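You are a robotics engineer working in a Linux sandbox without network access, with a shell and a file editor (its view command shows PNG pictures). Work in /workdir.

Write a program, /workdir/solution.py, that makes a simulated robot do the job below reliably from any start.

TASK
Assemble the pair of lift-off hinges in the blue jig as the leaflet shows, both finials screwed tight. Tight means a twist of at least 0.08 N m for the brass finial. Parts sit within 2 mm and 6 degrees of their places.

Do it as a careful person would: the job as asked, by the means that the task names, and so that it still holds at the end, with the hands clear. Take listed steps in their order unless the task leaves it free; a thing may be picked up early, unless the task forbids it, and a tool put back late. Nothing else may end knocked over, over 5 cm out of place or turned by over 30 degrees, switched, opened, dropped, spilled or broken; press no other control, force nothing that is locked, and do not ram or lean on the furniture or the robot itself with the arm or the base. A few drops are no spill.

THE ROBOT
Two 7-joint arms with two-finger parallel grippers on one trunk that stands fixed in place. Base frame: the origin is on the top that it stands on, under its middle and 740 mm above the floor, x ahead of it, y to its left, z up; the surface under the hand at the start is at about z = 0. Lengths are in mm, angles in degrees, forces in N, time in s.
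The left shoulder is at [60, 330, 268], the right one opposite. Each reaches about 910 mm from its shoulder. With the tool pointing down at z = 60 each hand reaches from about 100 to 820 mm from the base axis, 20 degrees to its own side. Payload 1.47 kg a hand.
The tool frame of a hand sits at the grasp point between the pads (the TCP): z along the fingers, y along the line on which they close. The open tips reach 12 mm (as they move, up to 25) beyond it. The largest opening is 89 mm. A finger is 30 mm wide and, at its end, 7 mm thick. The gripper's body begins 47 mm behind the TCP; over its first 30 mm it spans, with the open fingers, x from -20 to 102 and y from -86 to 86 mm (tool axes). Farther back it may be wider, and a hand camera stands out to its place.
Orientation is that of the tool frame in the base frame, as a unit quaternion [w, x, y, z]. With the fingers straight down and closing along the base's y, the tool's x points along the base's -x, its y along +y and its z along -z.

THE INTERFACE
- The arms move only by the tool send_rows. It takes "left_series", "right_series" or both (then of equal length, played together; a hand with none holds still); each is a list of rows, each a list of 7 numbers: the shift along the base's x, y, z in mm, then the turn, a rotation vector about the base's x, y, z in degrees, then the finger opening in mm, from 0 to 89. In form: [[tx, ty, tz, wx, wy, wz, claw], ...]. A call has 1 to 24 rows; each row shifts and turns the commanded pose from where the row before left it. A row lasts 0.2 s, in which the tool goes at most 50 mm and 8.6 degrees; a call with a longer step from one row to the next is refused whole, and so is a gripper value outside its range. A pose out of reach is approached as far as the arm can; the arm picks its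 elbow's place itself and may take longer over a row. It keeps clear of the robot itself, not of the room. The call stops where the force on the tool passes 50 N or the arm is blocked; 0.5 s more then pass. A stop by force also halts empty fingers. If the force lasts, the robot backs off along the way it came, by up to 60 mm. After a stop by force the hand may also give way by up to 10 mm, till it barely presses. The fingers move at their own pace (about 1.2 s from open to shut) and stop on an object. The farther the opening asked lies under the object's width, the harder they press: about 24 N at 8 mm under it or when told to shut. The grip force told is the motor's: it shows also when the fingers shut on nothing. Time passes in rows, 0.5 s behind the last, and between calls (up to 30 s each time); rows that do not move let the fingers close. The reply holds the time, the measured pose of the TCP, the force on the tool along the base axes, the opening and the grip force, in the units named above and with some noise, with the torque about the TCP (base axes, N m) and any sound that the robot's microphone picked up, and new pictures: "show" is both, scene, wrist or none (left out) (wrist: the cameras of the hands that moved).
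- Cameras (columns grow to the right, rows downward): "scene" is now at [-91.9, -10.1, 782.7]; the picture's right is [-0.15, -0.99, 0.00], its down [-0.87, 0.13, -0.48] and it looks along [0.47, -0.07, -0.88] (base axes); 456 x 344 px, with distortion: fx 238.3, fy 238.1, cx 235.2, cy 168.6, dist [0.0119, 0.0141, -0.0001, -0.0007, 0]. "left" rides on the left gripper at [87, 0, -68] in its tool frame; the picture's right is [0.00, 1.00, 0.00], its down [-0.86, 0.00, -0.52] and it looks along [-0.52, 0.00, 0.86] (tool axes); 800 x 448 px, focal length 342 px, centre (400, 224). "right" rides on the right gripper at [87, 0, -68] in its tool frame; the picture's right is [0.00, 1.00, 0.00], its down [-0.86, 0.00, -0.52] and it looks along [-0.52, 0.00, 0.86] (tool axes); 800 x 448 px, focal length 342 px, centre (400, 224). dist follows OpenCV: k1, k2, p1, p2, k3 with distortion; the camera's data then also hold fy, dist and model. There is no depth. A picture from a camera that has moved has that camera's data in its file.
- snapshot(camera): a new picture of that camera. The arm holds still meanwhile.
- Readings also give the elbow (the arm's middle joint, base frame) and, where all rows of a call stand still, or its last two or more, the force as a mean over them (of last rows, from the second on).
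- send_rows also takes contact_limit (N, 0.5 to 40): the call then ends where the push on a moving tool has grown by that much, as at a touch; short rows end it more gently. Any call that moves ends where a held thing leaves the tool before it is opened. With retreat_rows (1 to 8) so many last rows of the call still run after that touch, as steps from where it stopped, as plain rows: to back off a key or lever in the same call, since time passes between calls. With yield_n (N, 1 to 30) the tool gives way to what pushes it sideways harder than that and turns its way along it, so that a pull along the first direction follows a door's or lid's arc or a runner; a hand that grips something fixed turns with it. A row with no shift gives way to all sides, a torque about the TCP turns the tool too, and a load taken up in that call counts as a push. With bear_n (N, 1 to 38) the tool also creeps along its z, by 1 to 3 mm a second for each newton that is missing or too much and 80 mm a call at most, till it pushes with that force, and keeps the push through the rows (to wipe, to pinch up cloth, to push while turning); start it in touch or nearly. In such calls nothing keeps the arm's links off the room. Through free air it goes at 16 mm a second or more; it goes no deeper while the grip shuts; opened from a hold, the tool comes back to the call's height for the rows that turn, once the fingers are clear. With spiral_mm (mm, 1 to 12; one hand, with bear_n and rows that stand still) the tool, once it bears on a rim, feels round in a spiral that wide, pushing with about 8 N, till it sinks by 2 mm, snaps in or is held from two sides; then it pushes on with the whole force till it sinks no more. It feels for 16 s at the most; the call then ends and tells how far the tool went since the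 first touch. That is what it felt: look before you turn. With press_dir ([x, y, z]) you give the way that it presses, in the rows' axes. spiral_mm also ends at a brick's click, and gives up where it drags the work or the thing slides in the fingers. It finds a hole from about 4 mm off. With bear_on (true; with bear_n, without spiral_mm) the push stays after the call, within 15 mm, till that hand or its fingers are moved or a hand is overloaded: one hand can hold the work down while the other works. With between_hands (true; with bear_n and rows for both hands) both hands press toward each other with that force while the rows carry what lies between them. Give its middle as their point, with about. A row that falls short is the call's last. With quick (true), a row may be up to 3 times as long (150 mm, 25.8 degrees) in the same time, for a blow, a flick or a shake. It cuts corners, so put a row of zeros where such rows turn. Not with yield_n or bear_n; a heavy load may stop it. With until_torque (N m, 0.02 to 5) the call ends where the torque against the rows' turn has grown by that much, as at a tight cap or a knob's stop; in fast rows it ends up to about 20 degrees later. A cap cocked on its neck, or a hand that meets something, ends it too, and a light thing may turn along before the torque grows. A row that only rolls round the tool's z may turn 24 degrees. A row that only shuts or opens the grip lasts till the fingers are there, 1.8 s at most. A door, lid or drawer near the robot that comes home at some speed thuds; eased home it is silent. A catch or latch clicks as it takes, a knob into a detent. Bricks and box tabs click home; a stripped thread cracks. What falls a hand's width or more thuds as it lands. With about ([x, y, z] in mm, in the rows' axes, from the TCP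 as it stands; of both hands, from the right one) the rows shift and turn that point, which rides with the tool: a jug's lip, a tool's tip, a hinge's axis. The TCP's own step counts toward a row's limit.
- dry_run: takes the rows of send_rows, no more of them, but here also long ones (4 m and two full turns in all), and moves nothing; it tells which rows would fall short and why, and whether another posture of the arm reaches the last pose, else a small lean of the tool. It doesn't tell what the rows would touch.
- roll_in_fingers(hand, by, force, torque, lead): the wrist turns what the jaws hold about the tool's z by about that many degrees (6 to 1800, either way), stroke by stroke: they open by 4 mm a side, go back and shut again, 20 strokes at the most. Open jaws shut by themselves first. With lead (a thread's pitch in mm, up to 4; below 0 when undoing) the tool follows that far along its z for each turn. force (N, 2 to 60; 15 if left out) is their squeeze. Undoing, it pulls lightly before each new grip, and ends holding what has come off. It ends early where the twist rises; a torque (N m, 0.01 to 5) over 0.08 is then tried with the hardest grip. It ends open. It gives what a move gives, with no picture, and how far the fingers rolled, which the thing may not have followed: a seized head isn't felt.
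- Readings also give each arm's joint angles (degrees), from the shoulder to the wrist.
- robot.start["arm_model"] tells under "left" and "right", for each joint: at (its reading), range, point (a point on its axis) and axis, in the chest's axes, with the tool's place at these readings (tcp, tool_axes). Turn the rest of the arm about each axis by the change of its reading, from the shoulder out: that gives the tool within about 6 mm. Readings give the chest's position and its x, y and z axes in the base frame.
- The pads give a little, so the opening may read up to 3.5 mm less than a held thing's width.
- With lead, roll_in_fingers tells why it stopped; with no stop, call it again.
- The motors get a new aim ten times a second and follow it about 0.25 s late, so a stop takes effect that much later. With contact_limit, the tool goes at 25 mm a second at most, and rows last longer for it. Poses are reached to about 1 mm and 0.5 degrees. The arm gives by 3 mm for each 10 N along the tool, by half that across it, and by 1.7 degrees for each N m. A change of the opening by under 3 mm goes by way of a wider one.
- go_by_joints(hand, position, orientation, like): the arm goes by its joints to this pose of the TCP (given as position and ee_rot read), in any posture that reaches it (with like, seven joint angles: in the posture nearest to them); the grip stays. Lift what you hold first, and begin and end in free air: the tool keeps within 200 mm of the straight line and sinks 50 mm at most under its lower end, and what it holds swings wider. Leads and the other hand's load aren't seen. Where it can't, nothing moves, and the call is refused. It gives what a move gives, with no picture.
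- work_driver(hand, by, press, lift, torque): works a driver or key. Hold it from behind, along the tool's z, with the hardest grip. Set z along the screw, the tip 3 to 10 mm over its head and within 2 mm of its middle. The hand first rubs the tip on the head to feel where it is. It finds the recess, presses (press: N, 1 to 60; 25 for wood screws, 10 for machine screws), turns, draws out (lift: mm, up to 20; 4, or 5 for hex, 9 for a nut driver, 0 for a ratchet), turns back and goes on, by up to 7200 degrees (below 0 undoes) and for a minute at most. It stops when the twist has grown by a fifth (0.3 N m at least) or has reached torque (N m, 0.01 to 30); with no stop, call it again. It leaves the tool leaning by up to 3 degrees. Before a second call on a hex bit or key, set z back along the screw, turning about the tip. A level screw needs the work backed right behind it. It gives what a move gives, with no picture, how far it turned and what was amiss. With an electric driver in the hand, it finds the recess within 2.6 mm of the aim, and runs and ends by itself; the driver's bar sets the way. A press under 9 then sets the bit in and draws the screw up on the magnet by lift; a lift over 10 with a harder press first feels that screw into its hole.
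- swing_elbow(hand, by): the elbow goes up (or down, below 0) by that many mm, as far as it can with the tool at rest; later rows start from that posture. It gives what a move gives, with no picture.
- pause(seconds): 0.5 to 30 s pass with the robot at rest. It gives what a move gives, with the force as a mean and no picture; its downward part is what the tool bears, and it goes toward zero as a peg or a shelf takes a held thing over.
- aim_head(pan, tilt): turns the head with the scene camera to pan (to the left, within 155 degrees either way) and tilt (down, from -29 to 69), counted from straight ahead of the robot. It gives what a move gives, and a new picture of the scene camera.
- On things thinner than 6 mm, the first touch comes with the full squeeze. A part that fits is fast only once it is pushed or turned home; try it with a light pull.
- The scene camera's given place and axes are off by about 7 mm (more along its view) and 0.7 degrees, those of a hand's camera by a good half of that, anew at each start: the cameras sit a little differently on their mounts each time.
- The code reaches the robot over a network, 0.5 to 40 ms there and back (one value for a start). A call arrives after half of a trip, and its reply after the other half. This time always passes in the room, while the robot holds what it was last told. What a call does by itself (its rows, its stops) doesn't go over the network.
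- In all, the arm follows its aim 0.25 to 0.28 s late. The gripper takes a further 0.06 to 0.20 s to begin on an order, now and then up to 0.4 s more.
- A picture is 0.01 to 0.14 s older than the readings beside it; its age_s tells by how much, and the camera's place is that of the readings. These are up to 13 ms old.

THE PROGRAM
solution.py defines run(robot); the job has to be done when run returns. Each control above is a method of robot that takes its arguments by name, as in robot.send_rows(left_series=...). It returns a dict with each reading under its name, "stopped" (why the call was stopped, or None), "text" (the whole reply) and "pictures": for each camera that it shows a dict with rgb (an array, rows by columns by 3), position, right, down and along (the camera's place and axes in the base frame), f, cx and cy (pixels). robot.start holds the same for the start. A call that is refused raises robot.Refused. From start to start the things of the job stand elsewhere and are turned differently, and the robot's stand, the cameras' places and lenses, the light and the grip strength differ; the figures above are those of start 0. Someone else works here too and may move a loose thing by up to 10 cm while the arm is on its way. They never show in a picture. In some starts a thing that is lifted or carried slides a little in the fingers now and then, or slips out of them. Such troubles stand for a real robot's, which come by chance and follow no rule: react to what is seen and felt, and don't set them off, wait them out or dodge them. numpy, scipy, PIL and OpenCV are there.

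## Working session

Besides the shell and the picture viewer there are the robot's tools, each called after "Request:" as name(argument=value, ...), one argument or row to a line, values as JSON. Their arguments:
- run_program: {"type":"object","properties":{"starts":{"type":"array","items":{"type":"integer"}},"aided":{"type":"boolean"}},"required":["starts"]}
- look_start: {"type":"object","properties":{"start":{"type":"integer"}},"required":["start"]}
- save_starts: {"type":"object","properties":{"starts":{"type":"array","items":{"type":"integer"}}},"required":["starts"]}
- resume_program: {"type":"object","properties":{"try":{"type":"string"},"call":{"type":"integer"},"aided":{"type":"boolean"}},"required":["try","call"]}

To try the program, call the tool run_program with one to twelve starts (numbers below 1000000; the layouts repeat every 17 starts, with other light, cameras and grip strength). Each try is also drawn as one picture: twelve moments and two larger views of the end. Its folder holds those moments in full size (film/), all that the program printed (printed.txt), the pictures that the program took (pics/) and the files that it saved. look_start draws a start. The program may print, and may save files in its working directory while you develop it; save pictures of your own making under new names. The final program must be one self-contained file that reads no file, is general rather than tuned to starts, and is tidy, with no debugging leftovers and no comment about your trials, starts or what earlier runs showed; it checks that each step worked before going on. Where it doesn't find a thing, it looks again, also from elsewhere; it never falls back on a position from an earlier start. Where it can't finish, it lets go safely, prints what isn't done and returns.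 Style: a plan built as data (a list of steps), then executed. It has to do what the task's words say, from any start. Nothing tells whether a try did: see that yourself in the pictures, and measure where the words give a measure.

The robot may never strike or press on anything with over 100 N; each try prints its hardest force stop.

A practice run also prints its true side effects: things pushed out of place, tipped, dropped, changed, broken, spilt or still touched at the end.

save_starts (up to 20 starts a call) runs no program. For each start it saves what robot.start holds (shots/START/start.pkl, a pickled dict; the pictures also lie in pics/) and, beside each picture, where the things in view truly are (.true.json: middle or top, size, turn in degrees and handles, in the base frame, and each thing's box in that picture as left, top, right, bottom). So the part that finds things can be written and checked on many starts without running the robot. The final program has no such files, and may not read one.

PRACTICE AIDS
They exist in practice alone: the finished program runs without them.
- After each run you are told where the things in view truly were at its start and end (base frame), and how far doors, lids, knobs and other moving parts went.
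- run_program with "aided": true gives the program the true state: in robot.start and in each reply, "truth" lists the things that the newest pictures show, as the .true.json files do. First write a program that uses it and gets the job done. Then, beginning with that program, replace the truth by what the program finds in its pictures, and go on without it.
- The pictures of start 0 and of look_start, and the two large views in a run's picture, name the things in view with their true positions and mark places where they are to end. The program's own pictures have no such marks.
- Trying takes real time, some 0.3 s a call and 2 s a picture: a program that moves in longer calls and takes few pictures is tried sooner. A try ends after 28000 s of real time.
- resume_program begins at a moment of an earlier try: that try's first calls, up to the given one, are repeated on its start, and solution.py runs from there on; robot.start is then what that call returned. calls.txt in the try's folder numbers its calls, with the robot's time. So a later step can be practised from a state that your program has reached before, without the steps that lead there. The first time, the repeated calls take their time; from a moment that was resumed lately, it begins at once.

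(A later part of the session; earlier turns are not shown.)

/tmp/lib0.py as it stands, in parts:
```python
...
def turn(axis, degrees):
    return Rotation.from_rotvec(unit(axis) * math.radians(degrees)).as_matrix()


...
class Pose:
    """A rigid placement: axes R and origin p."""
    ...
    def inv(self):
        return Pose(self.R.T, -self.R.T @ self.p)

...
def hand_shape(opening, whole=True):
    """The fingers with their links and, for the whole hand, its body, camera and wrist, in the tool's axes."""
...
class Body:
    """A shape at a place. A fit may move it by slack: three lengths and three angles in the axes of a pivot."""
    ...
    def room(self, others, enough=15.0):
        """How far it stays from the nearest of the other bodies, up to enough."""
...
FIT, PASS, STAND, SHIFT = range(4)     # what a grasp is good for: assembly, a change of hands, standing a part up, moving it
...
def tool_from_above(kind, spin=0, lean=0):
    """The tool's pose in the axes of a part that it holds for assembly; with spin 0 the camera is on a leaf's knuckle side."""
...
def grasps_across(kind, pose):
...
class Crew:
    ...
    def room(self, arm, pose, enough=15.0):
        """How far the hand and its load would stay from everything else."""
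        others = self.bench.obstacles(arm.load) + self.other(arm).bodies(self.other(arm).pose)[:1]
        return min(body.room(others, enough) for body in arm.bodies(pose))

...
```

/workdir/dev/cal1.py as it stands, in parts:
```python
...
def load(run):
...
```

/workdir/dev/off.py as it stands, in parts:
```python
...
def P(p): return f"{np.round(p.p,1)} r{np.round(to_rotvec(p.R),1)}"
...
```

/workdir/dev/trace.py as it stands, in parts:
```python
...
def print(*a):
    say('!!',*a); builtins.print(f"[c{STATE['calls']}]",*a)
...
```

```bash
cd /workdir; for r in 0 3 5 9; do echo "== $r"; grep "hold after\|side view [0-9]\|short \|final\|!!" runs/023_start$r/trace.txt | sed 's/hold after.*\] \(\[[0-9, ]*\]\) sup/\1/; s/([0-9.]*s)//; s/yaw [-0-9.]* //; s/\.0,/,/g; s/  */ /g' | grep -v "^ *\[[0-9]*, [0-9]*, \|fell short" | awk '/side view/{sv=$0; sub(/.*from/,"",sv); next} /^ short/{printf " => %s %s\n",$1,$2; next} {printf "\n%s %s",$0,sv; sv=""}' | grep -v "^ *$" | cut -c1-210; done
```

```text
== 0
 [15, 14] 0.82/0.68 apart 0.8 d[-0.5 0. 0.5 0.1 0.2 -0.1] mid [330.4 16.8 107.4] tilt 0.2 | true [330, 17, 107.0] tilt 0   [-219. -56. 105.]  => short 0.3
!! seat: the right frame leaf has slipped out of the right hand 
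!! seat: the right frame leaf is not where it was 
 [38, 39] 0.13/0.58 apart 4.0 d[ 3.4 0.4 0.9 -0.6 0.6 -0.4] mid [349.8 0.5 220.8] tilt 30.6 | true [350, 1, 221.0] tilt 30  
 [42, 43] 0.80/0.63 apart 0.7 d[ 0.5 0. -0.2 0. -0.4 -0.2] mid [350.1 -0.1 221. ] tilt 30.2 | true [351, 0, 222.0] tilt 30  
 [45, 44] 0.72/0.67 apart 0.3 d[ 0.2 -0. -0.2 -0.2 -0.1 -0. ] mid [ 329.3 -156.8 108.7] tilt 0.2 | true [329, -156, 109.0] tilt 0   [ -1. -182. 103.]  => short 0.6
 [49, 48] 0.68/0.65 apart 0.6 d[ 0.3 0.3 -0.3 0.4 0. 0. ] mid [328.9 -5. 123.6] tilt 0.2 | true [329, -5, 124.0] tilt 0   [ 188. -128. 104.]  => short -0.1
 dry: row 15: the arm would meet the other arm; short by 30.0 mm and 3.0 degrees; no clear posture reaches the last  
 dry: row 15: the arm would meet the other arm; short by 30.0 mm and 3.0 degrees; no clear posture reaches the last  
 [53, 52] 0.67/0.79 apart 0.3 d[-0.1 0.2 0.2 0.1 0. -0.1] mid [ 329.3 -136.9 123.4] tilt 0.4 | true [329, -137, 123.0] tilt 0   [-169. -31. 173.]  => short 0.8
 [57, 56] 0.66/0.69 apart 2.6 d[-1.7 -0. 1.6 -0. -1.4 0. ] mid [328.9 -2.9 128.8] tilt 1.0 | true [329, -5, 131.0] tilt 0   [ 69. -203. 120.]  => short -1.3
 [61, 60] 0.73/0.75 apart 1.0 d[-0.7 0.1 0.7 -0.1 0.5 0.2] mid [ 329.9 -136.7 131.8] tilt 0.2 | true [330, -136, 132.0] tilt 1   [132. 180. 105.]  => short -0.0
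!! seat: no arm finds a way there 
!! seat: no arm finds a way there 
!! seat: no arm finds a way there 
 dry: row 10: the arm would meet the other arm; short by 14.0 mm and 5.0 degrees; no clear posture reaches the last  
 dry: row 11: the arm would meet the other arm; short by 18.0 mm and 8.0 degrees; no clear posture reaches the last  
 dry: row 9: the arm would meet the other arm; short by 20.0 mm and 5.0 degrees; no clear posture reaches the last p 
 dry: row 16: the arm would meet the other arm; short by 7.0 mm and 3.0 degrees; no clear posture reaches the last p 
 dry: row 7: the arm would meet the other arm; short by 19.0 mm and 4.0 degrees; no clear posture reaches the last p 
 dry: row 9: the arm would meet the other arm; short by 6.0 mm and 2.0 degrees; no clear posture reaches the last po 
!! seat: the left door leaf has slipped out of the right hand 
 dry: row 11: joint 1, 2, 7 at its end; short by 6.0 mm and 12.0 degrees; another posture of the arm reaches the las 
 dry: row 18: the arm would meet the other arm; short by 8.0 mm and 0.0 degrees; another posture of the arm reaches  
 dry: row 13: the arm would meet the other arm; short by 45.0 mm and 0.0 degrees; another posture of the arm reaches 
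 dry: row 17: the arm would meet the robot's body; short by 0.0 mm and 23.0 degrees; another posture of the arm reac 
!! seat: no arm finds a way there 
!! seat: no arm finds a way there 
 dry: row 18: the arm would meet the other arm; short by 9.0 mm and 0.0 degrees; another posture of the arm reaches  
 dry: row 13: the arm would meet the other arm; short by 50.0 mm and 0.0 degrees; another posture of the arm reaches 
 dry: row 17: the arm would meet the robot's body; short by 0.0 mm and 23.0 degrees; another posture of the arm reac 
 dry: row 11: the arm would meet the other arm; short by 6.0 mm and 1.0 degrees; another posture of the arm reaches  
 dry: row 13: joint 1, 7 at its end; short by 5.0 mm and 1.0 degrees; another posture of the arm reaches the last po 
 [80, 81] 0.59/0.69 apart 0.7 d[ 0.2 0.2 -0.4 -0.3 -0. -0.5] mid [350. -0.3 224.2] tilt 30.1 | true [350, 0, 224.0] tilt 30  
 [84, 85] 0.81/0.76 apart 1.8 d[ 1.2 0. -0.1 -0. 0.4 -0.4] mid [350.2 -0.6 224.2] tilt 30.0 | true [350, -1, 224.0] tilt 30  
 dry: row 10: joint 1, 5 at its end; short by 10.0 mm and 2.0 degrees; another posture of the arm reaches the last p 
 dry: row 10: joint 1, 5 at its end; short by 10.0 mm and 2.0 degrees; another posture of the arm reaches the last p 
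 dry: row 11: joint 3, 5 at its end; short by 1.0 mm and 8.0 degrees; another posture of the arm reaches the last po 
 dry: row 11: joint 3, 5 at its end; short by 1.0 mm and 8.0 degrees; another posture of the arm reaches the last po 
 dry: row 2: joint 1, 5 at its end; short by 27.0 mm and 4.0 degrees; another posture of the arm reaches the last po 
 dry: row 2: joint 1, 5 at its end; short by 27.0 mm and 4.0 degrees; another posture of the arm reaches the last po 
 dry: row 11: joint 3, 5 at its end; short by 1.0 mm and 7.0 degrees; another posture of the arm reaches the last po 
 dry: row 11: joint 3, 5 at its end; short by 1.0 mm and 7.0 degrees; another posture of the arm reaches the last po 
!! Not done: seat left door leaf, seat right door leaf, screw left finial, screw right finial, check left frame leaf, check right frame leaf 
 dry: row 2: joint 1, 5 at its end; short by 25.0 mm and 4.0 degrees; another posture of the arm reaches the last po 
 dry: row 2: joint 1, 5 at its end; short by 25.0 mm and 4.0 degrees; another posture of the arm reaches the last po 
 dry: row 11: joint 3, 5 at its end; short by 1.0 mm and 7.0 degrees; another posture of the arm reaches the last po 
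 dry: row 11: joint 3, 5 at its end; short by 1.0 mm and 7.0 degrees; another posture of the arm reaches the last po 
 dry: row 2: joint 1, 5 at its end; short by 25.0 mm and 4.0 degrees; another posture of the arm reaches the last po 
 dry: row 2: joint 1, 5 at its end; short by 25.0 mm and 4.0 degrees; another posture of the arm reaches the last po 
 dry: row 11: joint 3, 5 at its end; short by 1.0 mm and 7.0 degrees; another posture of the arm reaches the last po 
 dry: row 11: joint 3, 5 at its end; short by 1.0 mm and 7.0 degrees; another posture of the arm reaches the last po 
 dry: row 2: joint 1, 5 at its end; short by 38.0 mm and 6.0 degrees; another posture of the arm reaches the last po 
 dry: row 2: joint 1, 5 at its end; short by 38.0 mm and 6.0 degrees; another posture of the arm reaches the last po 
 dry: row 11: joint 3, 5 at its end; short by 1.0 mm and 7.0 degrees; another posture of the arm reaches the last po 
 dry: row 11: joint 3, 5 at its end; short by 1.0 mm and 7.0 degrees; another posture of the arm reaches the last po 
 dry: row 2: joint 1, 5 at its end; short by 35.0 mm and 6.0 degrees; another posture of the arm reaches the last po 
 dry: row 2: joint 1, 5 at its end; short by 35.0 mm and 6.0 degrees; another posture of the arm reaches the last po 
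 dry: row 11: joint 3, 5 at its end; short by 1.0 mm and 7.0 degrees; another posture of the arm reaches the last po 
 dry: row 11: joint 3, 5 at its end; short by 1.0 mm and 7.0 degrees; another posture of the arm reaches the last po 
 dry: row 2: joint 1, 5 at its end; short by 34.0 mm and 6.0 degrees; another posture of the arm reaches the last po 
 dry: row 2: joint 1, 5 at its end; short by 34.0 mm and 6.0 degrees; another posture of the arm reaches the last po 
 dry: row 11: joint 3, 5 at its end; short by 1.0 mm and 7.0 degrees; another posture of the arm reaches the last po 
 dry: row 11: joint 3, 5 at its end; short by 1.0 mm and 7.0 degrees; another posture of the arm reaches the last po 
 dry: row 2: joint 1, 5 at its end; short by 33.0 mm and 6.0 degrees; another posture of the arm reaches the last po 
 dry: row 2: joint 1, 5 at its end; short by 33.0 mm and 6.0 degrees; another posture of the arm reaches the last po 
 dry: row 11: joint 3, 5 at its end; short by 1.0 mm and 7.0 degrees; another posture of the arm reaches the last po 
 dry: row 11: joint 3, 5 at its end; short by 1.0 mm and 7.0 degrees; another posture of the arm reaches the last po 
 dry: row 2: joint 1, 5 at its end; short by 31.0 mm and 6.0 degrees; another posture of the arm reaches the last po 
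 dry: row 2: joint 1, 5 at its end; short by 31.0 mm and 6.0 degrees; another posture of the arm reaches the last po 
 dry: row 11: joint 3, 5 at its end; short by 1.0 mm and 7.0 degrees; another posture of the arm reaches the last po 
 dry: row 11: joint 3, 5 at its end; short by 1.0 mm and 7.0 degrees; another posture of the arm reaches the last po 
 dry: row 2: joint 1, 5 at its end; short by 31.0 mm and 6.0 degrees; another posture of the arm reaches the last po 
 dry: row 2: joint 1, 5 at its end; short by 31.0 mm and 6.0 degrees; another posture of the arm reaches the last po 
 dry: row 11: joint 3, 5 at its end; short by 1.0 mm and 7.0 degrees; another posture of the arm reaches the last po 
 dry: row 11: joint 3, 5 at its end; short by 1.0 mm and 7.0 degrees; another posture of the arm reaches the last po 
== 3
 [15, 14] 0.69/0.72 apart 1.0 d[-0.4 -0.2 0.8 -0.2 0.2 -0. ] mid [280. 17.2 109.8] tilt 0.5 | true [280, 17, 110.0] tilt 0   [ 187. -130. 102.]  => short 0.2
 [19, 18] 0.80/0.69 apart 0.4 d[-0. -0.1 -0.2 -0.1 -0. 0.3] mid [ 280.6 -157.5 109.3] tilt 0.1 | true [281, -157, 109.0] tilt 0   [182. 112. 122.]  => short 0.5
 [23, 22] 0.55/0.74 apart 7.7 d[-1. -0.2 6.9 0. -1.9 -0. ] mid [280.5 -2.8 119.1] tilt 1.7 | true [280, -3, 119.0] tilt 1   [ 186. -127. 102.]  => short 0.1
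 [27, 26] 0.74/0.77 apart 0.1 d[ 0. 0.1 -0. 0.1 -0.1 -0. ] mid [ 280.9 -136.4 125.2] tilt 0.3 | true [281, -135, 125.0] tilt 0   [118. 160. 140.]  => short 35.1
!! seat: the right pin does not enter 
 [29, 28] 0.74/0.75 apart 0.6 d[-0.3 0.1 0.4 0.1 -0. -0.1] mid [ 278.5 -136.1 125. ] tilt 0.2 | true [278, -136, 124.0] tilt 0   [154. 33. 188.]  => short 0.7
 [33, 32] 0.62/0.68 apart 1.4 d[-1.3 -0.1 0.3 0.1 4.7 -0. ] mid [279.8 -1.4 131.9] tilt 4.7 | true [280, -2, 132.0] tilt 0   [ 69. -205. 117.]  => short 0.0
 [37, 36] 0.85/0.78 apart 0.3 d[ 0.1 -0.1 -0.1 0.1 0.6 -0.2] mid [ 280.8 -138. 132.1] tilt 0.1 | true [281, -137, 132.0] tilt 0   [131. 167. 123.]  => short 0.1
 dry: row 12: joint 2, 7 at its end; short by 1.0 mm and 4.0 degrees; another posture of the arm reaches the last po 
 [44, 45] 0.50/0.63 apart 0.9 d[ 0.2 0.2 -0.1 0.1 0.3 0.6] mid [352.1 0.5 225. ] tilt 44.9 | true [351, 1, 224.0] tilt 45  
 [48, 49] 0.60/0.72 apart 1.9 d[ 0.6 -0.2 -1.6 0. -0.2 0.5] mid [350.7 1.2 225.8] tilt 44.9 | true [352, 0, 226.0] tilt 45  
 dry: row 14: joint 2, 7 at its end; short by 18.0 mm and 10.0 degrees; another posture of the arm reaches the last  
 [51, 50] 0.78/0.76 apart 1.0 d[ 0.3 0. -0. -0.3 0.4 0.1] mid [280.3 -20.7 127.2] tilt 0.6 | true [280, -21, 127.0] tilt 1   [160. -88. 99.]  => short 1.0
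 [54, 55] 0.59/0.71 apart 1.4 d[ 0.5 -0.6 -0.8 -0.1 0.4 -0.7] mid [351.5 0.1 225.1] tilt 30.5 | true [350, 0, 225.0] tilt 30  
 [58, 59] 0.80/0.73 apart 0.8 d[ 0.4 -0.1 -0.5 0. -0.3 0.4] mid [350.1 0.1 224.4] tilt 30.4 | true [350, -1, 225.0] tilt 31  
 [61, 60] 0.73/0.75 apart 0.7 d[ 0.4 -0.2 -0.4 0.1 -0. 0.5] mid [ 279.4 -117.7 125.5] tilt 0.3 | true [279, -118, 126.0] tilt 0   [ 188. -131. 97.]  => short -0.0
!! screw: the left finial has slipped out of the right hand 
 [77, 76] 0.75/0.79 apart 0.8 d[ 0.3 -0.1 -0.2 0.2 -2.4 0. ] mid [280.5 -4.2 153.1] tilt 0.2 | true [280, -4, 153.0] tilt 0   [170. 29. 174.]  => short 5.1
 [83, 82] 0.76/0.68 apart 0.7 d[-0. -0.1 0.2 0.1 -2. 0. ] mid [ 279.6 -137.3 151.3] tilt 0.1 | true [280, -137, 151.0] tilt 0   [ 67. 203. 123.]  => short 5.0
 final left frame leaf off [0.5 0.4 0.4] d[0.1 0.5 0.4] sup 0.73 | true [280, 17, 60.0] tilt 0 
 final left ring off [ 0.6 -0.1 0.1] d[ 0.2 0.6 -0.1] sup 0.77 | true [280, -4, 60.0] tilt 0 
 final left door leaf off [1.1 0.4 0.5] d[0. 1.1 0.4] sup 0.75 | true [280, -19, 60.0] tilt 0 
 final left finial off [1.2 0.8 0.3] d[0.2 1.2 0.8] sup 0.73 | true [280, -3, 118.0] tilt 0  
 final right frame leaf off [0.4 0.5 0.3] d[-0.3 -0.3 0.5] sup 0.76 | true [280, -157, 60.0] tilt 0 
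 final right ring off [0.4 0.5 0. ] d[-0.4 -0.1 0.5] sup 0.76 | true [280, -136, 60.0] tilt 0 
 final right door leaf off [0.1 0.5 1.2] d[ 0. -0.1 0.5] sup 0.79 | true [280, -120, 60.0] tilt 0 
 final right finial off [0.3 0.8 0.3] d[ 0.3 -0.2 0.8] sup 0.74 | true [280, -136, 118.0] tilt 0  
== 5
 [19, 18] 0.88/0.67 apart 0.8 d[ 0.1 0. -0.4 -0. 0.3 -0.1] mid [329.9 16.8 107.3] tilt 0.2 | true [330, 16, 108.0] tilt 0   [-222. -56. 102.]  => short -0.1
 [23, 22] 0.75/0.72 apart 1.2 d[ 0.2 -0.2 -1. -0.3 0.1 -0.1] mid [ 329.6 -156.7 109.1] tilt 0.1 | true [330, -157, 108.0] tilt 0   [-181. -35. 180.]  => short 0.8
 [27, 26] 0.80/0.84 apart 0.2 d[ 0.1 0.1 -0.1 0.1 -0.2 0. ] mid [329.3 -4.6 125.1] tilt 0.3 | true [330, -4, 125.0] tilt 0   [-216. -81. 96.]  => short 0.1
 dry: row 15: the arm would meet the robot's body; short by 26.0 mm and 3.0 degrees; no clear posture reaches the la 
 dry: row 15: the arm would meet the robot's body; short by 26.0 mm and 3.0 degrees; no clear posture reaches the la 
 [31, 30] 0.70/0.79 apart 1.5 d[ 1.1 0.2 -0.9 0.2 -0.6 -0. ] mid [ 328.9 -135.5 126.5] tilt 0.4 | true [329, -135, 126.0] tilt 0   [-179. -36. 178.]  => short 0.1
 [35, 34] 0.73/0.74 apart 2.4 d[-1.4 0.1 1.5 0. -1.9 -0. ] mid [329.8 -3.1 129.8] tilt 1.8 | true [330, -5, 132.0] tilt 0   [ 71. -204. 125.]  => short -0.1
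 [39, 38] 0.77/0.78 apart 1.0 d[ 0.1 0. -0.2 -0.1 2.4 0.1] mid [ 329.2 -137.6 130. ] tilt 0.1 | true [329, -138, 130.0] tilt 0   [137. 188. 107.]  => short 0.4
 [42, 43] 0.70/0.72 apart 0.6 d[ 0.1 0.2 -0.2 0.8 0.3 0.2] mid [298.8 -1.2 226.3] tilt 44.9 | true [299, 0, 226.0] tilt 45  
 [46, 47] 0.72/0.79 apart 0.4 d[-0.2 -0.2 0.1 -0.2 -0.1 0.1] mid [298.4 -0.6 226.1] tilt 45.1 | true [299, 0, 225.0] tilt 45  
 dry: row 17: joint 2, 7 at its end; short by 10.0 mm and 7.0 degrees; another posture of the arm reaches the last p 
 [49, 48] 0.75/0.72 apart 1.2 d[-0.7 -0.1 0.3 -0.3 -0.3 0.3] mid [329.5 -21.3 123.7] tilt 0.9 | true [330, -21, 123.0] tilt 0   [-230. 56. 106.]  => short 0.6
 dry: row 16: joint 2, 4 at its end; short by 25.0 mm and 0.0 degrees; another posture of the arm reaches the last p 
 dry: row 16: joint 2, 4 at its end; short by 25.0 mm and 0.0 degrees; another posture of the arm reaches the last p 
 dry: row 16: joint 2, 4 at its end; short by 25.0 mm and 0.0 degrees; another posture of the arm reaches the last p 
 dry: row 15: joint 2, 4 at its end; short by 27.0 mm and 0.0 degrees; another posture of the arm reaches the last p 
 dry: row 12: joint 2, 4 at its end; short by 26.0 mm and 0.0 degrees; another posture of the arm reaches the last p 
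 dry: row 11: joint 1, 7 at its end; short by 2.0 mm and 12.0 degrees; another posture of the arm reaches the last p 
 dry: row 17: joint 2, 4 at its end; short by 24.0 mm and 0.0 degrees; another posture of the arm reaches the last p 
 dry: row 13: joint 2, 7 at its end; short by 17.0 mm and 12.0 degrees; another posture of the arm reaches the last  
 dry: row 12: joint 2, 4 at its end; short by 6.0 mm and 0.0 degrees; another posture of the arm reaches the last po 
 dry: row 11: joint 1, 7 at its end; short by 2.0 mm and 8.0 degrees; another posture of the arm reaches the last po 
 dry: row 17: joint 2, 4 at its end; short by 47.0 mm and 0.0 degrees; another posture of the arm reaches the last p 
 dry: row 16: joint 2, 4 at its end; short by 9.0 mm and 0.0 degrees; another posture of the arm reaches the last po 
 dry: row 12: joint 2, 4 at its end; short by 10.0 mm and 0.0 degrees; another posture of the arm reaches the last p 
 dry: row 11: joint 1, 7 at its end; short by 2.0 mm and 8.0 degrees; another posture of the arm reaches the last po 
 dry: row 15: the arm would meet the robot's body; short by 11.0 mm and 11.0 degrees; no clear posture reaches the l 
 dry: row 18: joint 2, 7 at its end; short by 5.0 mm and 3.0 degrees; no clear posture reaches the last pose from he 
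 dry: row 7: the arm would meet the robot's body; short by 15.0 mm and 3.0 degrees; no clear posture reaches the las 
 dry: row 11: joint 2, 7 at its end; short by 11.0 mm and 14.0 degrees; no clear posture reaches the last pose from  
 dry: row 15: the arm would meet the robot's body; short by 3.0 mm and 3.0 degrees; no clear posture reaches the las 
 dry: row 18: joint 2, 7 at its end; short by 10.0 mm and 5.0 degrees; no clear posture reaches the last pose from h 
 dry: row 17: the arm would meet the robot's body; short by 17.0 mm and 0.0 degrees; no clear posture reaches the la 
 dry: row 23: the arm would meet the robot's body; short by 23.0 mm and 0.0 degrees; no clear posture reaches the la 
 dry: row 18: the arm would meet the robot's body; short by 18.0 mm and 0.0 degrees; no clear posture reaches the la 
 dry: row 21: the arm would meet the robot's body; short by 21.0 mm and 0.0 degrees; no clear posture reaches the la 
 dry: row 7: the arm would meet the robot's body; short by 5.0 mm and 1.0 degrees; no clear posture reaches the last 
 dry: row 10: joint 2, 7 at its end; short by 3.0 mm and 4.0 degrees; no clear posture reaches the last pose from he 
 dry: row 14: the arm would meet the robot's body; short by 73.0 mm and 0.0 degrees; no clear posture reaches the la 
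 dry: row 14: joint 1, 7 at its end; short by 1.0 mm and 20.0 degrees; no clear posture reaches the last pose from h 
 dry: row 8: the arm would meet the robot's body; short by 3.0 mm and 0.0 degrees; no clear posture reaches the last 
 dry: row 10: joint 2, 7 at its end; short by 3.0 mm and 3.0 degrees; no clear posture reaches the last pose from he 
 dry: row 14: the arm would meet the robot's body; short by 39.0 mm and 0.0 degrees; no clear posture reaches the la 
 dry: row 14: joint 1, 7 at its end; short by 1.0 mm and 20.0 degrees; no clear posture reaches the last pose from h 
 dry: row 16: the arm would meet the robot's body; short by 74.0 mm and 2.0 degrees; no clear posture reaches the la 
 dry: row 17: joint 2, 7 at its end; short by 4.0 mm and 2.0 degrees; no clear posture reaches the last pose from he 
 dry: row 17: the arm would meet the robot's body; short by 32.0 mm and 0.0 degrees; no clear posture reaches the la 
 dry: row 19: joint 2, 7 at its end; short by 54.0 mm and 0.0 degrees; no clear posture reaches the last pose from h 
 dry: row 16: the arm would meet the robot's body; short by 59.0 mm and 0.0 degrees; no clear posture reaches the la 
 dry: row 18: joint 2, 7 at its end; short by 12.0 mm and 7.0 degrees; no clear posture reaches the last pose from h 
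 dry: row 18: the arm would meet the robot's body; short by 81.0 mm and 0.0 degrees; no clear posture reaches the la 
 dry: row 19: joint 2, 7 at its end; short by 44.0 mm and 0.0 degrees; no clear posture reaches the last pose from h 
 dry: row 8: the arm would meet the robot's body; short by 6.0 mm and 0.0 degrees; no clear posture reaches the last 
 dry: row 11: joint 2, 7 at its end; short by 7.0 mm and 8.0 degrees; no clear posture reaches the last pose from he 
 dry: row 14: the arm would meet the robot's body; short by 41.0 mm and 0.0 degrees; no clear posture reaches the la 
 dry: row 14: joint 1, 7 at its end; short by 2.0 mm and 16.0 degrees; no clear posture reaches the last pose from h 
 dry: row 10: the arm would meet the robot's body; short by 10.0 mm and 0.0 degrees; no clear posture reaches the la 
 dry: row 9: joint 2, 7 at its end; short by 10.0 mm and 14.0 degrees; no clear posture reaches the last pose from h 
 dry: row 16: the arm would meet the robot's body; short by 47.0 mm and 0.0 degrees; no clear posture reaches the la 
 dry: row 20: joint 2, 7 at its end; short by 26.0 mm and 0.0 degrees; no clear posture reaches the last pose from h 
 dry: row 17: the arm would meet the robot's body; short by 9.0 mm and 0.0 degrees; no clear posture reaches the las 
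 dry: row 20: joint 2, 7 at its end; short by 62.0 mm and 0.0 degrees; no clear posture reaches the last pose from h 
 dry: row 10: the arm would meet the robot's body; short by 5.0 mm and 0.0 degrees; no clear posture reaches the las 
 dry: row 11: joint 2, 7 at its end; short by 6.0 mm and 8.0 degrees; no clear posture reaches the last pose from he 
 dry: row 15: the arm would meet the robot's body; short by 39.0 mm and 0.0 degrees; no clear posture reaches the la 
 dry: row 14: joint 1, 7 at its end; short by 2.0 mm and 16.0 degrees; no clear posture reaches the last pose from h 
 [56, 57] 0.55/0.68 apart 0.6 d[-0.1 -0.4 0. 0.7 -0. -0.2] mid [350.1 1.6 224.6] tilt 45.2 | true [349, 3, 224.0] tilt 45  
 [60, 61] 0.82/0.70 apart 1.3 d[-0.7 -0. 1.1 0.1 0. 0.2] mid [349.2 3.2 225.4] tilt 44.5 | true [349, 3, 225.0] tilt 44  
 [63, 62] 0.84/0.68 apart 0.8 d[-0.3 0.1 0.2 -0. -0.3 -0.2] mid [ 329.1 -119.7 126. ] tilt 0.3 | true [329, -120, 125.0] tilt 1   [-235. 1. 95.]  => short 0.6
 [67, 66] 0.61/0.74 apart 0.7 d[-0.1 -0.2 0.1 -0. -1.9 -0. ] mid [329.2 -4.7 152.2] tilt 0.1 | true [329, -5, 151.0] tilt 0   [ 43. 236. 96.]  => short 5.2
 dry: row 11: joint 2, 7 at its end; short by 16.0 mm and 10.0 degrees; another posture of the arm reaches the last  
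 [73, 72] 0.72/0.80 apart 0.6 d[-0.1 -0.1 0.1 -0.2 -1.4 0. ] mid [ 330.5 -135.9 152.3] tilt 0.2 | true [330, -136, 152.0] tilt 1   [-62. 178. 106.]  => short 5.2
 final left frame leaf off [ 0.8 -0.3 0.1] d[-0.4 0.7 -0.3] sup 0.65 | true [330, 17, 60.0] tilt 0 
 final left ring off [ 0.6 -0.7 0. ] d[-0.1 0.6 -0.7] sup 0.74 | true [330, -4, 60.0] tilt 0 
 final left door leaf off [0.9 0.1 0.8] d[0.6 0.7 0.1] sup 0.71 | true [330, -20, 60.0] tilt 0 
 final left finial off [0.7 0.2 0.4] d[-0.1 0.7 0.2] sup 0.69 | true [330, -4, 118.0] tilt 0  
 final right frame leaf off [1.4 0.7 0.7] d[1. 0.9 0.7] sup 0.62 | true [330, -157, 60.0] tilt 0 
 final right ring off [ 0.6 -0.3 0. ] d[-0.2 0.6 -0.3] sup 0.68 | true [330, -136, 60.0] tilt 0 
 final right door leaf off [ 0.1 -0.2 1.3] d[-0. 0.1 -0.2] sup 0.71 | true [330, -120, 60.0] tilt 0 
 final right finial off [0.3 0.3 0.6] d[-0.1 0.3 0.3] sup 0.63 | true [330, -136, 118.0] tilt 0  
== 9
!! make_room: the fingers did not shut on the left door leaf as they should 
 dry: row 17: joint 2, 7 at its end; short by 17.0 mm and 9.0 degrees; no clear posture reaches the last pose from h 
 [23, 22] 0.79/0.77 apart 0.4 d[ 0.2 0. 0. -0.2 -0. -0.3] mid [328.6 66.4 107.9] tilt 0.1 | true [328, 66, 107.0] tilt 0   [-161. 86. 176.]  => short 0.2
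 dry: row 16: the arm would meet the robot's body; short by 23.0 mm and 12.0 degrees; no clear posture reaches the l 
 [27, 26] 0.81/0.73 apart 0.7 d[-0.2 -0. 0. -0.1 -0.3 0.1] mid [ 330.5 -106.8 109.3] tilt 0.1 | true [331, -107, 109.0] tilt 0   [-153. -88. 175.]  => short 0.7
 dry: row 17: joint 2, 7 at its end; short by 11.0 mm and 6.0 degrees; another posture of the arm reaches the last p 
 [31, 30] 0.68/0.75 apart 1.9 d[ 1.3 -0.4 -1. -0.4 -0.9 0. ] mid [331. 46. 126.] tilt 0.9 | true [331, 46, 126.0] tilt 0   [-212. -49. 124.]  => short 0.5
 dry: row 16: the arm would meet the robot's body; short by 5.0 mm and 3.0 degrees; no clear posture reaches the las 
 [35, 34] 0.72/0.75 apart 2.3 d[-0. -0.2 0.2 -0.1 2.1 0. ] mid [330.6 -88.1 125. ] tilt 2.4 | true [331, -87, 126.0] tilt 0   [-151. -90. 175.]  => short -0.9
 [39, 38] 0.66/0.71 apart 2.1 d[-1.6 -0.2 1.1 0.2 2.2 -0. ] mid [330.1 46.2 129.6] tilt 2.3 | true [330, 45, 131.0] tilt 0   [ 62. -209. 128.]  => short -0.7
 [43, 42] 0.72/0.72 apart 1.0 d[ 0.4 0.1 -0.5 -0.1 1.2 0.1] mid [330. -84.4 133.4] tilt 1.3 | true [330, -84, 133.0] tilt 0   [130. 185. 105.]  => short 0.4
 [46, 47] 0.53/0.70 apart 0.7 d[-0.1 -0.1 0.2 0.5 -0.2 0.4] mid [300.6 -0.5 224. ] tilt 45.1 | true [301, -1, 224.0] tilt 45  
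 [50, 51] 0.82/0.74 apart 1.1 d[ 0.4 -0.2 -0.8 0. -0.5 0.3] mid [301. 0.1 224.4] tilt 45.1 | true [301, -1, 223.0] tilt 45  
 [53, 52] 0.77/0.69 apart 1.2 d[-0.2 0.1 0.7 -0.2 0.7 -0. ] mid [330. 30.2 124.9] tilt 0.9 | true [330, 30, 124.0] tilt 1   [155. -95. 106.]  => short 0.5
 [60, 61] 0.56/0.69 apart 1.0 d[-0.5 -0.2 0.6 0. -0.3 0.3] mid [351.8 0.1 225. ] tilt 44.9 | true [352, 0, 225.0] tilt 45  
 [64, 65] 0.79/0.77 apart 1.4 d[ 0.6 -0.2 -1. -0. -0.5 0.4] mid [351. 1. 225.] tilt 45.0 | true [352, 0, 224.0] tilt 45  
 [67, 66] 0.78/0.68 apart 1.2 d[-0. 0.1 0.6 -0.1 0.7 -0.1] mid [329.1 -70.9 126. ] tilt 0.7 | true [329, -71, 125.0] tilt 1   [-177. 26. 177.]  => short 0.4
 [71, 70] 0.68/0.73 apart 1.8 d[ 0.9 -0.2 -0.9 -0. -2.5 0. ] mid [331.9 45.6 155.5] tilt 2.6 | true [332, 46, 154.0] tilt 0   [ 41. -226. 101.]  => short 5.7
 [77, 76] 0.73/0.80 apart 0.8 d[-0.1 -0.1 0.4 -0.1 -1.7 -0. ] mid [330.2 -86.9 152.1] tilt 0.3 | true [330, -86, 152.0] tilt 0   [ 41. 225. 96.]  => short 4.9
 final left frame leaf off [0.5 0.4 0.3] d[0.4 0.3 0.4] sup 0.79 | true [330, 67, 60.0] tilt 0 
 final left ring off [1.1 1.2 0.1] d[0.9 0.6 1.2] sup 0.75 | true [330, 47, 60.0] tilt 0 
 final left door leaf off [0.9 0.3 0.9] d[0.5 0.7 0.3] sup 0.74 | true [330, 30, 60.0] tilt 0 
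 final left finial off [0.8 0.8 0.5] d[0.2 0.7 0.8] sup 0.76 | true [330, 46, 118.0] tilt 0  
 final right frame leaf off [ 0.1 -0. 0.6] d[ 0.1 0. -0. ] sup 0.80 | true [330, -107, 60.0] tilt 0 
 final right ring off [0.5 0.4 0.2] d[ 0.5 -0.1 0.4] sup 0.78 | true [330, -86, 60.0] tilt 0 
 final right door leaf off [ 0.2 -0.3 1.3] d[ 0.1 0.2 -0.3] sup 0.76 | true [330, -70, 60.0] tilt 0 
 final right finial off [0.4 0.5 0.2] d[0.4 0.1 0.5] sup 0.71 | true [330, -86, 118.0] tilt 0  
```

```bash
cd /workdir; sed -n '/seat ..left door leaf/,/Not done/p' runs/023_start0/trace.txt | grep -v "view [0-9]*$\|hold \|judge\|spot\|dry:" | sed 's/ e\[[^]]*\] F\[[^]]*\]//; s/  */ /g' | cut -c1-130 | awk 'NR<28 || NR>48' | head -75
```

```text
=== seat ['left door leaf'] c322 real 432
- take
 c323 r t448.6 n1 p[ 329. -138.4 154.6] y90 l12 w29.6 j7 -47 el563 
 c324 r t450.3 n1 p[ 329. -138.4 154.5] y90 l12 w88.4 j7 -47 el563 
 c326 r t453.4 n13 p[ 279.9 -501.8 320.9] y90 l0 w88.4 j7 -104 el499 
 c328 l t454.8 n1 p[281.2 376.5 321.8] y90 l0 w44.0 j7 -99 el492 
 c329 l t457.9 n12 p[250. 284.5 72.4] y160 l10 w44.0 j7 -27 el521 
 c331 l t459.8 n6 p[249.1 283.1 46.8] y160 l10 w44.0 j7 -26 el535 7 
 c332 l t461.0 n3 p[247.9 286.5 32.9] y160 l10 w44.0 j7 -25 el542 7 
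 c333 l t463.1 n7 p[249.2 286.1 26. ] y160 l10 w44.0 j7 -24 el553 4 TOUCH 
 c334 l t463.8 n1 p[249.2 286.2 26.8] y160 l10 w44.0 j7 -24 el551 
 c335 l t465.2 n1 p[249.3 286.2 27. ] y160 l10 w31.4 j7 -24 el551 
 c336 l t467.1 n7 p[248.5 285.7 61.9] y160 l10 w31.4 j7 -24 el534 20 
- hand_over
!! seat: no arm finds a way there
- hand_over
!! seat: no arm finds a way there
- hand_over
!! seat: no arm finds a way there
- set_down
 c338 l t472.6 n14 p[133.6 178.2 55.2] y99 l15 w31.4 j7 -30 el528 
 c339 l t474.1 n5 p[133.9 179.6 35. ] y100 l15 w31.4 j7 -27 el544 3 
 c340 l t475.9 n16 p[133.8 179.5 30.2] y100 l15 w31.4 j7 -26 el549 2.5 TOUCH 
 c341 l t477.0 n1 p[133.8 179.5 30. ] y100 l15 w45.5 j7 -26 el549 
 c342 l t478.9 n7 p[133.4 180. 65.4] y100 l15 w45.5 j7 -28 el524 7 
- find left door leaf
 c343 l t480.3 n4 p[133.1 179.2 154.5] y100 l15 w45.5 j7 -30 el481 
 c379 r t527.1 n1 p[189.2 121.5 172.9] y130 l8 w88.7 j7 20 el564 
 c381 r t531.5 n19 p[ 277.2 -499.7 319.9] y90 l0 w88.7 j7 -97 el480 
 c384 l t538.2 n28 p[ 46.1 140. 231.7] y0 l15 w88.9 j7 -97 el418 
 c389 l t546.2 n32 p[147.1 138.7 101.1] y120 l15 w88.9 j7 -10 el543 
 c392 l t550.0 n16 p[148. 140.9 102. ] y210 l15 w88.9 j7 50 el487 
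 recognise True door leaf mid [154.8 242.5 5.5] tilt 89.9 az -95 | true [155.0, 243.0, 5.0] yaw 175.0 tilt 90 (1.9s)
- take
 c394 l t553.7 n2 p[148.4 140.3 144.7] y210 l15 w88.9 j7 53 el466 
 c396 l t557.9 n18 p[279.3 379.6 322.1] y90 l0 w88.9 j7 -70 el451 
 c398 l t559.3 n1 p[279.3 379.5 322.2] y90 l0 w60.3 j7 -70 el451 
 c399 l t562.0 n10 p[150.6 231.5 74.1] y85 l30 w60.3 j7 -27 el544 
 c401 l t563.9 n6 p[152.5 232. 47.7] y85 l30 w60.3 j7 -24 el555 7 
 c402 l t565.0 n3 p[153.5 232.6 34.1] y85 l30 w60.3 j7 -22 el560 7 
 c403 l t567.2 n7 p[154.6 232.9 26. ] y85 l30 w60.3 j7 -21 el562 4 TOUCH 
 c404 l t568.0 n1 p[154.6 233.1 27.8] y85 l30 w60.3 j7 -21 el561 
 c405 l t569.8 n1 p[154.6 233.2 27.7] y85 l30 w47.8 j7 -22 el558 
 c406 l t571.7 n7 p[154.6 233.4 63.5] y85 l30 w47.8 j7 -27 el545 20 
- set_down
 c408 l t575.7 n11 p[132.9 145.9 53.2] y116 l30 w47.8 j7 -1 el563 
 c409 l t577.2 n5 p[134.1 146.3 35.4] y116 l30 w47.8 j7 0 el566 3 
 c410 l t579.4 n16 p[133.9 145.5 27.9] y115 l30 w47.8 j7 1 el562 2.5 TOUCH 
 c411 l t580.6 n1 p[133.9 145.5 27.9] y115 l30 w62.0 j7 1 el562 
 c412 l t582.5 n7 p[133.7 146.7 62.4] y115 l30 w62.0 j7 -2 el563 7 
- find left door leaf
 c413 l t583.8 n4 p[132.5 148.1 154.7] y116 l30 w62.0 j7 -6 el557 
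 c414 l t585.1 n1 p[132.5 147.9 154.6] y116 l30 w88.6 j7 -6 el556 
 c416 l t587.0 n6 p[130.8 151.5 100. ] y120 l15 w88.6 j7 -7 el535 
 c419 l t590.9 n16 p[124.4 152. 100.1] y30 l15 w88.6 j7 -67 el501 
 c423 l t598.7 n31 p[120.8 139.6 100.9] y240 l0 w88.6 j7 109 el463 
 recognise True door leaf mid [129.7 154.1 5.5] tilt 90.0 az -65 | true [130.0, 154.0, 5.0] yaw -155.0 tilt 90 (1.7s)
- take
 c425 l t602.2 n2 p[120.6 140.1 141.1] y240 l0 w88.6 j7 109 el440 
 c427 l t607.0 n21 p[280.5 380.7 321.9] y90 l0 w88.6 j7 -43 el359 
 c433 l t610.6 n1 p[280.2 380.6 322. ] y90 l0 w44.0 j7 -82 el477 
 c434 l t613.7 n11 p[110.4 174.6 74.5] y115 l15 w44.0 j7 -20 el500 
 c436 l t615.6 n6 p[112. 174. 47.7] y115 l15 w44.0 j7 -16 el532 7 
 c437 l t616.8 n3 p[111. 174.3 33.9] y115 l15 w44.0 j7 -14 el542 7 
 c438 l t618.8 n7 p[111.9 173.4 26.8] y115 l15 w44.0 j7 -12 el548 4 TOUCH 
 c439 l t619.6 n1 p[111.9 173.3 27.7] y115 l15 w44.0 j7 -12 el550 
 c440 l t620.7 n1 p[111.9 173.1 27.9] y115 l15 w31.1 j7 -13 el550 
 c441 l t622.6 n7 p[111.8 173.4 64. ] y115 l15 w31.1 j7 -13 el526 20 
- hand_over
!! seat: no arm finds a way there
- hand_over
!! seat: no arm finds a way there
- set_down
 c443 l t626.0 n7 p[110.5 172.4 53.3] y115 l15 w31.1 j7 -12 el536 
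 c444 l t627.6 n5 p[110.8 173.7 33.8] y115 l15 w31.1 j7 -12 el548 3 
```

```bash
cd /workdir; sed -n '/seat ..left door leaf/,/Not done/p' runs/023_start0/trace.txt | grep clasp; cat > dev/f3.py <<'E'
import sys; sys.path.insert(0,'/workdir/dev')
from off import *
for kind in ('door leaf','frame leaf','pin'):
    pose=Pose(turn(X,90),(0,0,5))
    seen=set()
    for g in grasps_across(kind,pose):
        if g.use!=PASS: continue
        giver=Body('hand',hand_shape(round(g.width)),g.hold.inv())
        rooms=[round(Body('hand',hand_shape(25),tool_from_above(kind,s)).room([giver],30)) for s in ((0,180) if 'leaf' in kind else (0,45,90,135,180,225,270,315))]
        print(kind,P(g.hold),'cost %.2f'%g.cost,rooms)
E
python3 dev/f3.py | awk 'NR%1==0' | sed 's/  */ /g' | cut -c1-110 | grep -v "0\.[0-9][1-9] .*xxx" | awk '{k=$1 $NF $(NF-1)} !(k in s){s[k]=1; print}'
```

```text
  clasp left use 1 cost 1.45 hold [-18.5  24.1  27.2] r[-81.6  79.2 -62.6]
  clasp right use 1 cost 0.28 hold [ 33.  -23.8  16.4] r[-62.1 -73.6  62.1]
  clasp left use 3 cost 2.13 hold [-42.5 -15.8  47.4] r[98.8 84.6 57.1]
  clasp left use 1 cost 1.63 hold [-18.9 -23.8  25.5] r[87.9 74.7 67.4]
  clasp right use 1 cost 0.58 hold [-33.  -23.8  16.7] r[76.1 64.6 76.1]
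  clasp left use 0 cost 0.00 hold [-26.   -0.   96.5] r[180.  -0.  -0.]
door leaf [ 37.9 -24.1 13.3] r[-58.1 -58.1 75.7] cost 1.25 [19, 19]
door leaf [ 25. -24.1 19.6] r[-69.3 -69.3 69.3] cost 0.00 [30, 30]
door leaf [-25. 24.1 19.6] r[-69.3 69.3 -69.3] cost 0.30 [22, 22]
door leaf [-10.4 24.1 26.2] r[-80.2 80.2 -61.5] cost 1.55 [-4, -4]
door leaf [ 38.8 -24.1 16.7] r[-58.1 -58.1 75.7] cost 1.43 [18, 18]
door leaf [-25. 24.1 23.2] r[-69.3 69.3 -69.3] cost 0.48 [26, 26]
door leaf [-9.5 24.1 29.7] r[-80.2 80.2 -61.5] cost 1.73 [0, 0]
door leaf [ 45.6 -24.1 11.2] r[-58.1 -58.1 75.7] cost 1.15 [11, 11]
door leaf [ 33. -24.1 19.6] r[-69.3 -69.3 69.3] cost 0.10 [23, 23]
door leaf [-33. 24.1 19.6] r[-69.3 69.3 -69.3] cost 0.40 [20, 20]
door leaf [ 18.2 -24.1 28.3] r[-80.2 -80.2 61.5] cost 1.15 [29, 29]
door leaf [ 46.5 -24.1 14.7] r[-58.1 -58.1 75.7] cost 1.33 [10, 10]
door leaf [ 30.1 -24.1 15.3] r[-58.1 -58.1 75.7] cost 1.65 [27, 27]
door leaf [-2.7 24.1 24.1] r[-80.2 80.2 -61.5] cost 1.95 [-3, -3]
frame leaf [ 37.9 -21. 9.9] r[-58.1 -58.1 75.7] cost 1.25 [20, 20]
frame leaf [ 25. -21. 16.2] r[-69.3 -69.3 69.3] cost 0.00 [30, 30]
frame leaf [-25. 21. 16.2] r[-69.3 69.3 -69.3] cost 0.30 [19, 19]
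frame leaf [-10.4 21. 22.9] r[-80.2 80.2 -61.5] cost 1.55 [-7, -7]
frame leaf [-25. 21. 19.8] r[-69.3 69.3 -69.3] cost 0.48 [22, 22]
frame leaf [-9.5 21. 26.4] r[-80.2 80.2 -61.5] cost 1.73 [-4, -4]
frame leaf [ 47.5 -21. 7.3] r[-58.1 -58.1 75.7] cost 1.10 [11, 11]
frame leaf [-35. 21. 16.2] r[-69.3 69.3 -69.3] cost 0.40 [16, 16]
frame leaf [ 20.1 -21. 25.5] r[-80.2 -80.2 61.5] cost 1.10 [28, 28]
frame leaf [ 48.4 -21. 10.8] r[-58.1 -58.1 75.7] cost 1.28 [10, 10]
pin [31.5 0. 16.8] r[-58.1 -58.1 75.7] cost 1.43 [9, 8, 8, 8, 9, 8, 8, 8]
pin [18. 0. 21.4] r[-69.3 -69.3 69.3] cost 0.00 [21, 21, 21, 21, 21, 21, 21, 21]
pin [-18. 0. 21.4] r[-69.3 69.3 -69.3] cost 0.30 [21, 21, 21, 21, 21, 6, 6, 6]
pin [ 3.3 0. 26.1] r[-80.2 -80.2 61.5] cost 1.43 [28, 27, 30, 27, 28, 27, 30, 27]
pin [-3.3 0. 26.1] r[-80.2 80.2 -61.5] cost 1.73 [-2, 0, 25, 0, -2, -8, -8, -8]
pin [21.8 0. 19.4] r[-58.1 -58.1 75.7] cost 1.78 [19, 17, 17, 17, 19, 17, 17, 17]
pin [ 8. 0. 21.4] r[-69.3 -69.3 69.3] cost 0.10 [30, 30, 30, 30, 30, 30, 30, 30]
pin [-8. 0. 21.4] r[-69.3 69.3 -69.3] cost 0.40 [24, 25, 30, 25, 24, 16, 16, 16]
pin [ 6.4 0. 23.5] r[-80.2 80.2 -61.5] cost 2.08 [-2, 0, 28, 0, -2, 0, 0, 0]
```

```bash
cd /workdir; sed -n '/ c362 /,/ c379 /p;/ c47[0-9] /,/ c510 /p' runs/023_start0/trace.txt | grep -v "view [0-9]*$\|hold \|judge\|spot" | sed 's/ F\[[^]]*\]//; s/  */ /g' | cut -c1-130 | head -48; grep -h "p\[2[78][0-9]\.[0-9 ]* 3[78][0-9]\." runs/023_start3/trace.txt | head -2; python3 - <<'E'
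import pickle
s=pickle.load(open('/workdir/shots/0/start.pkl','rb'))
m=s['arm_model']
for h in('left','right'):
    print(h,[(j['at'],j['range']) for j in m[h]['joints']] if isinstance(m[h],dict) and 'joints' in m[h] else str(m[h])[:900])
E
```

```text
 c363 r t513.2 n6 p[135.2 172.2 43.6] y80 l0 e[ 0.8 -0.6 0.5] w43.8 j7 7 el491 7 
 c364 r t514.4 n3 p[133.9 173. 30.9] y80 l0 e[-0.5 0.2 -0.2] w43.8 j7 8 el487 7 
 c365 r t516.3 n6 p[133.4 173.3 24. ] y80 l0 e[-1. 0.5 1.9] w43.8 j7 9 el481 4 TOUCH 
 c366 r t517.0 n1 p[134.7 173. 25.1] y80 l0 e[ 1.3 -0.3 -0.1] w43.8 j7 9 el478 
 c367 r t518.9 n1 p[134.3 173.1 25.2] y80 l0 e[ 0.9 -0.2 0. ] w31.5 j7 9 el478 
 c368 r t520.8 n7 p[133.8 173.6 59.6] y80 l0 e[ 0.4 0.3 -0.6] w31.5 j7 6 el499 20 
- hand_over
 dry: row 10: the arm would meet the other arm; short by 14.0 mm and 5.0 degrees; no clear posture reaches the last 
 dry: row 11: the arm would meet the other arm; short by 18.0 mm and 8.0 degrees; no clear posture reaches the last 
 dry: row 9: the arm would meet the other arm; short by 20.0 mm and 5.0 degrees; no clear posture reaches the last p
 dry: row 16: the arm would meet the other arm; short by 7.0 mm and 3.0 degrees; no clear posture reaches the last p
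 dry: row 7: the arm would meet the other arm; short by 19.0 mm and 4.0 degrees; no clear posture reaches the last p
 dry: row 9: the arm would meet the other arm; short by 6.0 mm and 2.0 degrees; no clear posture reaches the last po
 c378 r t525.1 n1 p[189.2 121.5 173. ] y130 l8 e[0. 0.1 0. ] w29.9 j7 20 el564 
 c378 r t525.1 n29 p[189.2 121.5 173. ] y130 l8 e[-152.8 146.1 -60. ] w29.9 j7 20 el564 
!! seat: the left door leaf has slipped out of the right hand
- find left door leaf
 c379 r t527.1 n1 p[189.2 121.5 172.9] y130 l8 e[ 0. 0.1 -0.1] w88.7 j7 20 el564 
 c470 r t660.3 n1 p[ 277.2 -499.6 320. ] y90 l0 e[-2.8 1. 0. ] w43.1 j7 -97 el483 
 c472 r t670.0 n43 p[113.2 169.5 70.1] y244 l0 e[-2.3 4. 0.5] w43.1 j7 119 el486 
 c474 r t671.9 n6 p[113.4 165.9 43. ] y244 l0 e[-2. 1.2 0.4] w43.1 j7 120 el489 7 
 c475 r t673.0 n3 p[113.6 165.5 30.2] y244 l0 e[-1.8 0.8 -0.4] w43.1 j7 120 el486 7 
 c476 r t675.1 n6 p[114.6 164.8 24.1] y244 l0 e[-0.8 0.1 2.5] w43.1 j7 120 el483 4 TOUCH 
 c477 r t675.8 n1 p[114.3 164.6 24.9] y244 l0 e[-0.3 -0.2 -0.4] w43.1 j7 120 el483 
 c478 r t677.1 n1 p[114.2 164.7 25.2] y244 l0 e[-0.4 -0.1 -0.1] w31.1 j7 120 el483 
 c479 r t679.1 n7 p[114.4 164.6 60.9] y244 l0 e[-0.2 -0.2 0.6] w31.1 j7 123 el503 20 
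- hand_over
 c482 r t684.4 n23 p[348.8 -27.1 219.8] y110 l60 e[ 0.2 0.1 -0. ] w31.1 j7 54 el441 
 c483 l t686.1 n1 p[279.3 381.3 322.5] y90 l0 e[-0.7 1.3 2.5] w24.0 j7 -83 el478 
 c485 l t689.2 n13 p[383.5 68. 354.1] y169 l30 e[-2.3 1.2 3.3] w24.0 j7 4 el564 
 c488 r t690.6 n1 p[348.6 -27.1 219.6] y110 l60 e[-0. 0.1 -0.2] w31.1 j7 54 el441 
 c489 l t692.0 n4 p[375.2 44.2 308.6] y169 l30 e[-1.3 1.1 2. ] w24.0 j7 4 el566 
 c492 r t693.8 n1 p[348.6 -27.1 219.6] y110 l60 e[-0. 0.1 -0.2] w31.1 j7 54 el441 
 c493 l t695.1 n4 p[371.8 34.9 291.4] y169 l30 e[-0.9 1.2 2.1] w24.0 j7 3 el562 7 
 c494 l t697.0 n7 p[367.1 19.2 263.9] y169 l30 e[-0.4 -0.4 0.5] w24.0 j7 3 el566 7 
 c495 l t698.4 n1 p[367.8 19.3 263.4] y169 l30 e[ 0.3 -0.3 0. ] w3.5 j7 3 el566 
 c496 r t699.5 n1 p[348.5 -27.3 219.9] y110 l60 e[-0.1 -0.1 0.1] w45.2 j7 54 el441 
 c497 r t701.0 n5 p[330. -76.3 249.8] y110 l60 e[-0.8 -0.3 0. ] w45.2 j7 57 el514 
 c500 r t703.2 n1 p[330.3 -76.2 249.7] y110 l60 e[-0.5 -0.2 -0.1] w89.0 j7 57 el512 
 dry: row 10: joint 1, 5 at its end; short by 10.0 mm and 2.0 degrees; another posture of the arm reaches the last p
 dry: row 10: joint 1, 5 at its end; short by 10.0 mm and 2.0 degrees; another posture of the arm reaches the last p
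 dry: row 11: joint 3, 5 at its end; short by 1.0 mm and 8.0 degrees; another posture of the arm reaches the last po
 dry: row 11: joint 3, 5 at its end; short by 1.0 mm and 8.0 degrees; another posture of the arm reaches the last po
 c505 r t705.7 n11 p[ 292.3 -413.5 304.7] y94 l13 e[ 12.3 87.1 -15.3] w89.0 j7 69 el561 the right arm fell short of its aim 
!! seat: the right arm fell short of its aim
- carry_to_station
 dry: row 2: joint 1, 5 at its end; short by 27.0 mm and 4.0 degrees; another posture of the arm reaches the last po
 dry: row 2: joint 1, 5 at its end; short by 27.0 mm and 4.0 degrees; another posture of the arm reaches the last po
   c27 l t27.6 n23 p[280.2 379.5 319.5] y90 l0 e[ 0.2 -0.5 -0.5] F[0.0, -0.4, -0.3] w88.9 j7 -86 el481  
   c49 l t77.9 n1 p[280.1 379.3 319.5] y90 l0 e[ 0.1 -0.7 -0.5] F[-0.4, 0.3, 0.3] w24.1 j7 -86 el481  
left {'at': [40.71, -7.78, -11.82, 117.07, -1.69, 70.56, -150.44], 'range': [[-175.0, 175.0], [-116.0, 118.0], [-175.0, 175.0], [-3.0, 181.0], [-175.0, 175.0], [-95.0, 178.0], [-175.0, 175.0]], 'point': [[60.0, 330.0, 0.0], [60.0, 330.0, 0.0], [29.9, 355.9, 290.3], [75.5, 330.8, 297.3], [380.0, 160.7, 256.3], [380.0, 160.7, 256.3], [446.1, 123.2, 159.3]], 'axis': [[0.0, 0.0, -1.0], [0.6523, 0.758, 0.0], [0.1026, -0.0883, -0.9908], [0.4847, 0.8743, -0.0277], [-0.8202, 0.4653, 0.3329], [0.4934, 0.8698, 0.0001], [-0.0001, 0.0, 1.0]], 'slides': [False, False, False, False, False, False, False], 'tcp': [446.1, 123.2, 9.5], 'tool_axes': [[-1.0, 0.0001, -0.0001], [0.0001, 1.0, 0.0], [0.0001, 0.0, -1.0]]}
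right {'at': [77.36, -36.36, -44.37, 122.37, -24.59, 85.79, -138.92], 'range': [[-175.0, 175.0], [-116.0, 118.0], [-175.0, 175.0], [-3.0, 181.0], [-175.0, 175.0], [-95.0, 178.0], [-175.0, 175.0]], 'point': [[60.0, -330.0, 0.0], [60.0, -330.0, 0.0], [22.0, -499.5, 236.0], [64.4, -478.0, 258.2], [347.1, -274.6, 303.5], [347.1, -274.6, 303.5], [404.5, -224.7, 206.5]], 'axis': [[0.0, 0.0, 1.0], [-0.9758, 0.2188, 0.0], [-0.1297, -0.5785, 0.8053], [-0.5743, 0.7059, 0.4145], [0.7522, 0.6549, -0.0732], [-0.6567, 0.7541, -0.0006], [0.0006, -0.0003, -1.0]], 'slides': [False, False, False, False, False, False, False], 'tcp': [404.5, -224.8, 56.7], 'tool_axes': [[-1.0, 0.0005, -0.0006], [0.0005, 1.0, -0.0003], [0.0006, -0.0003, -1.0]]}
```

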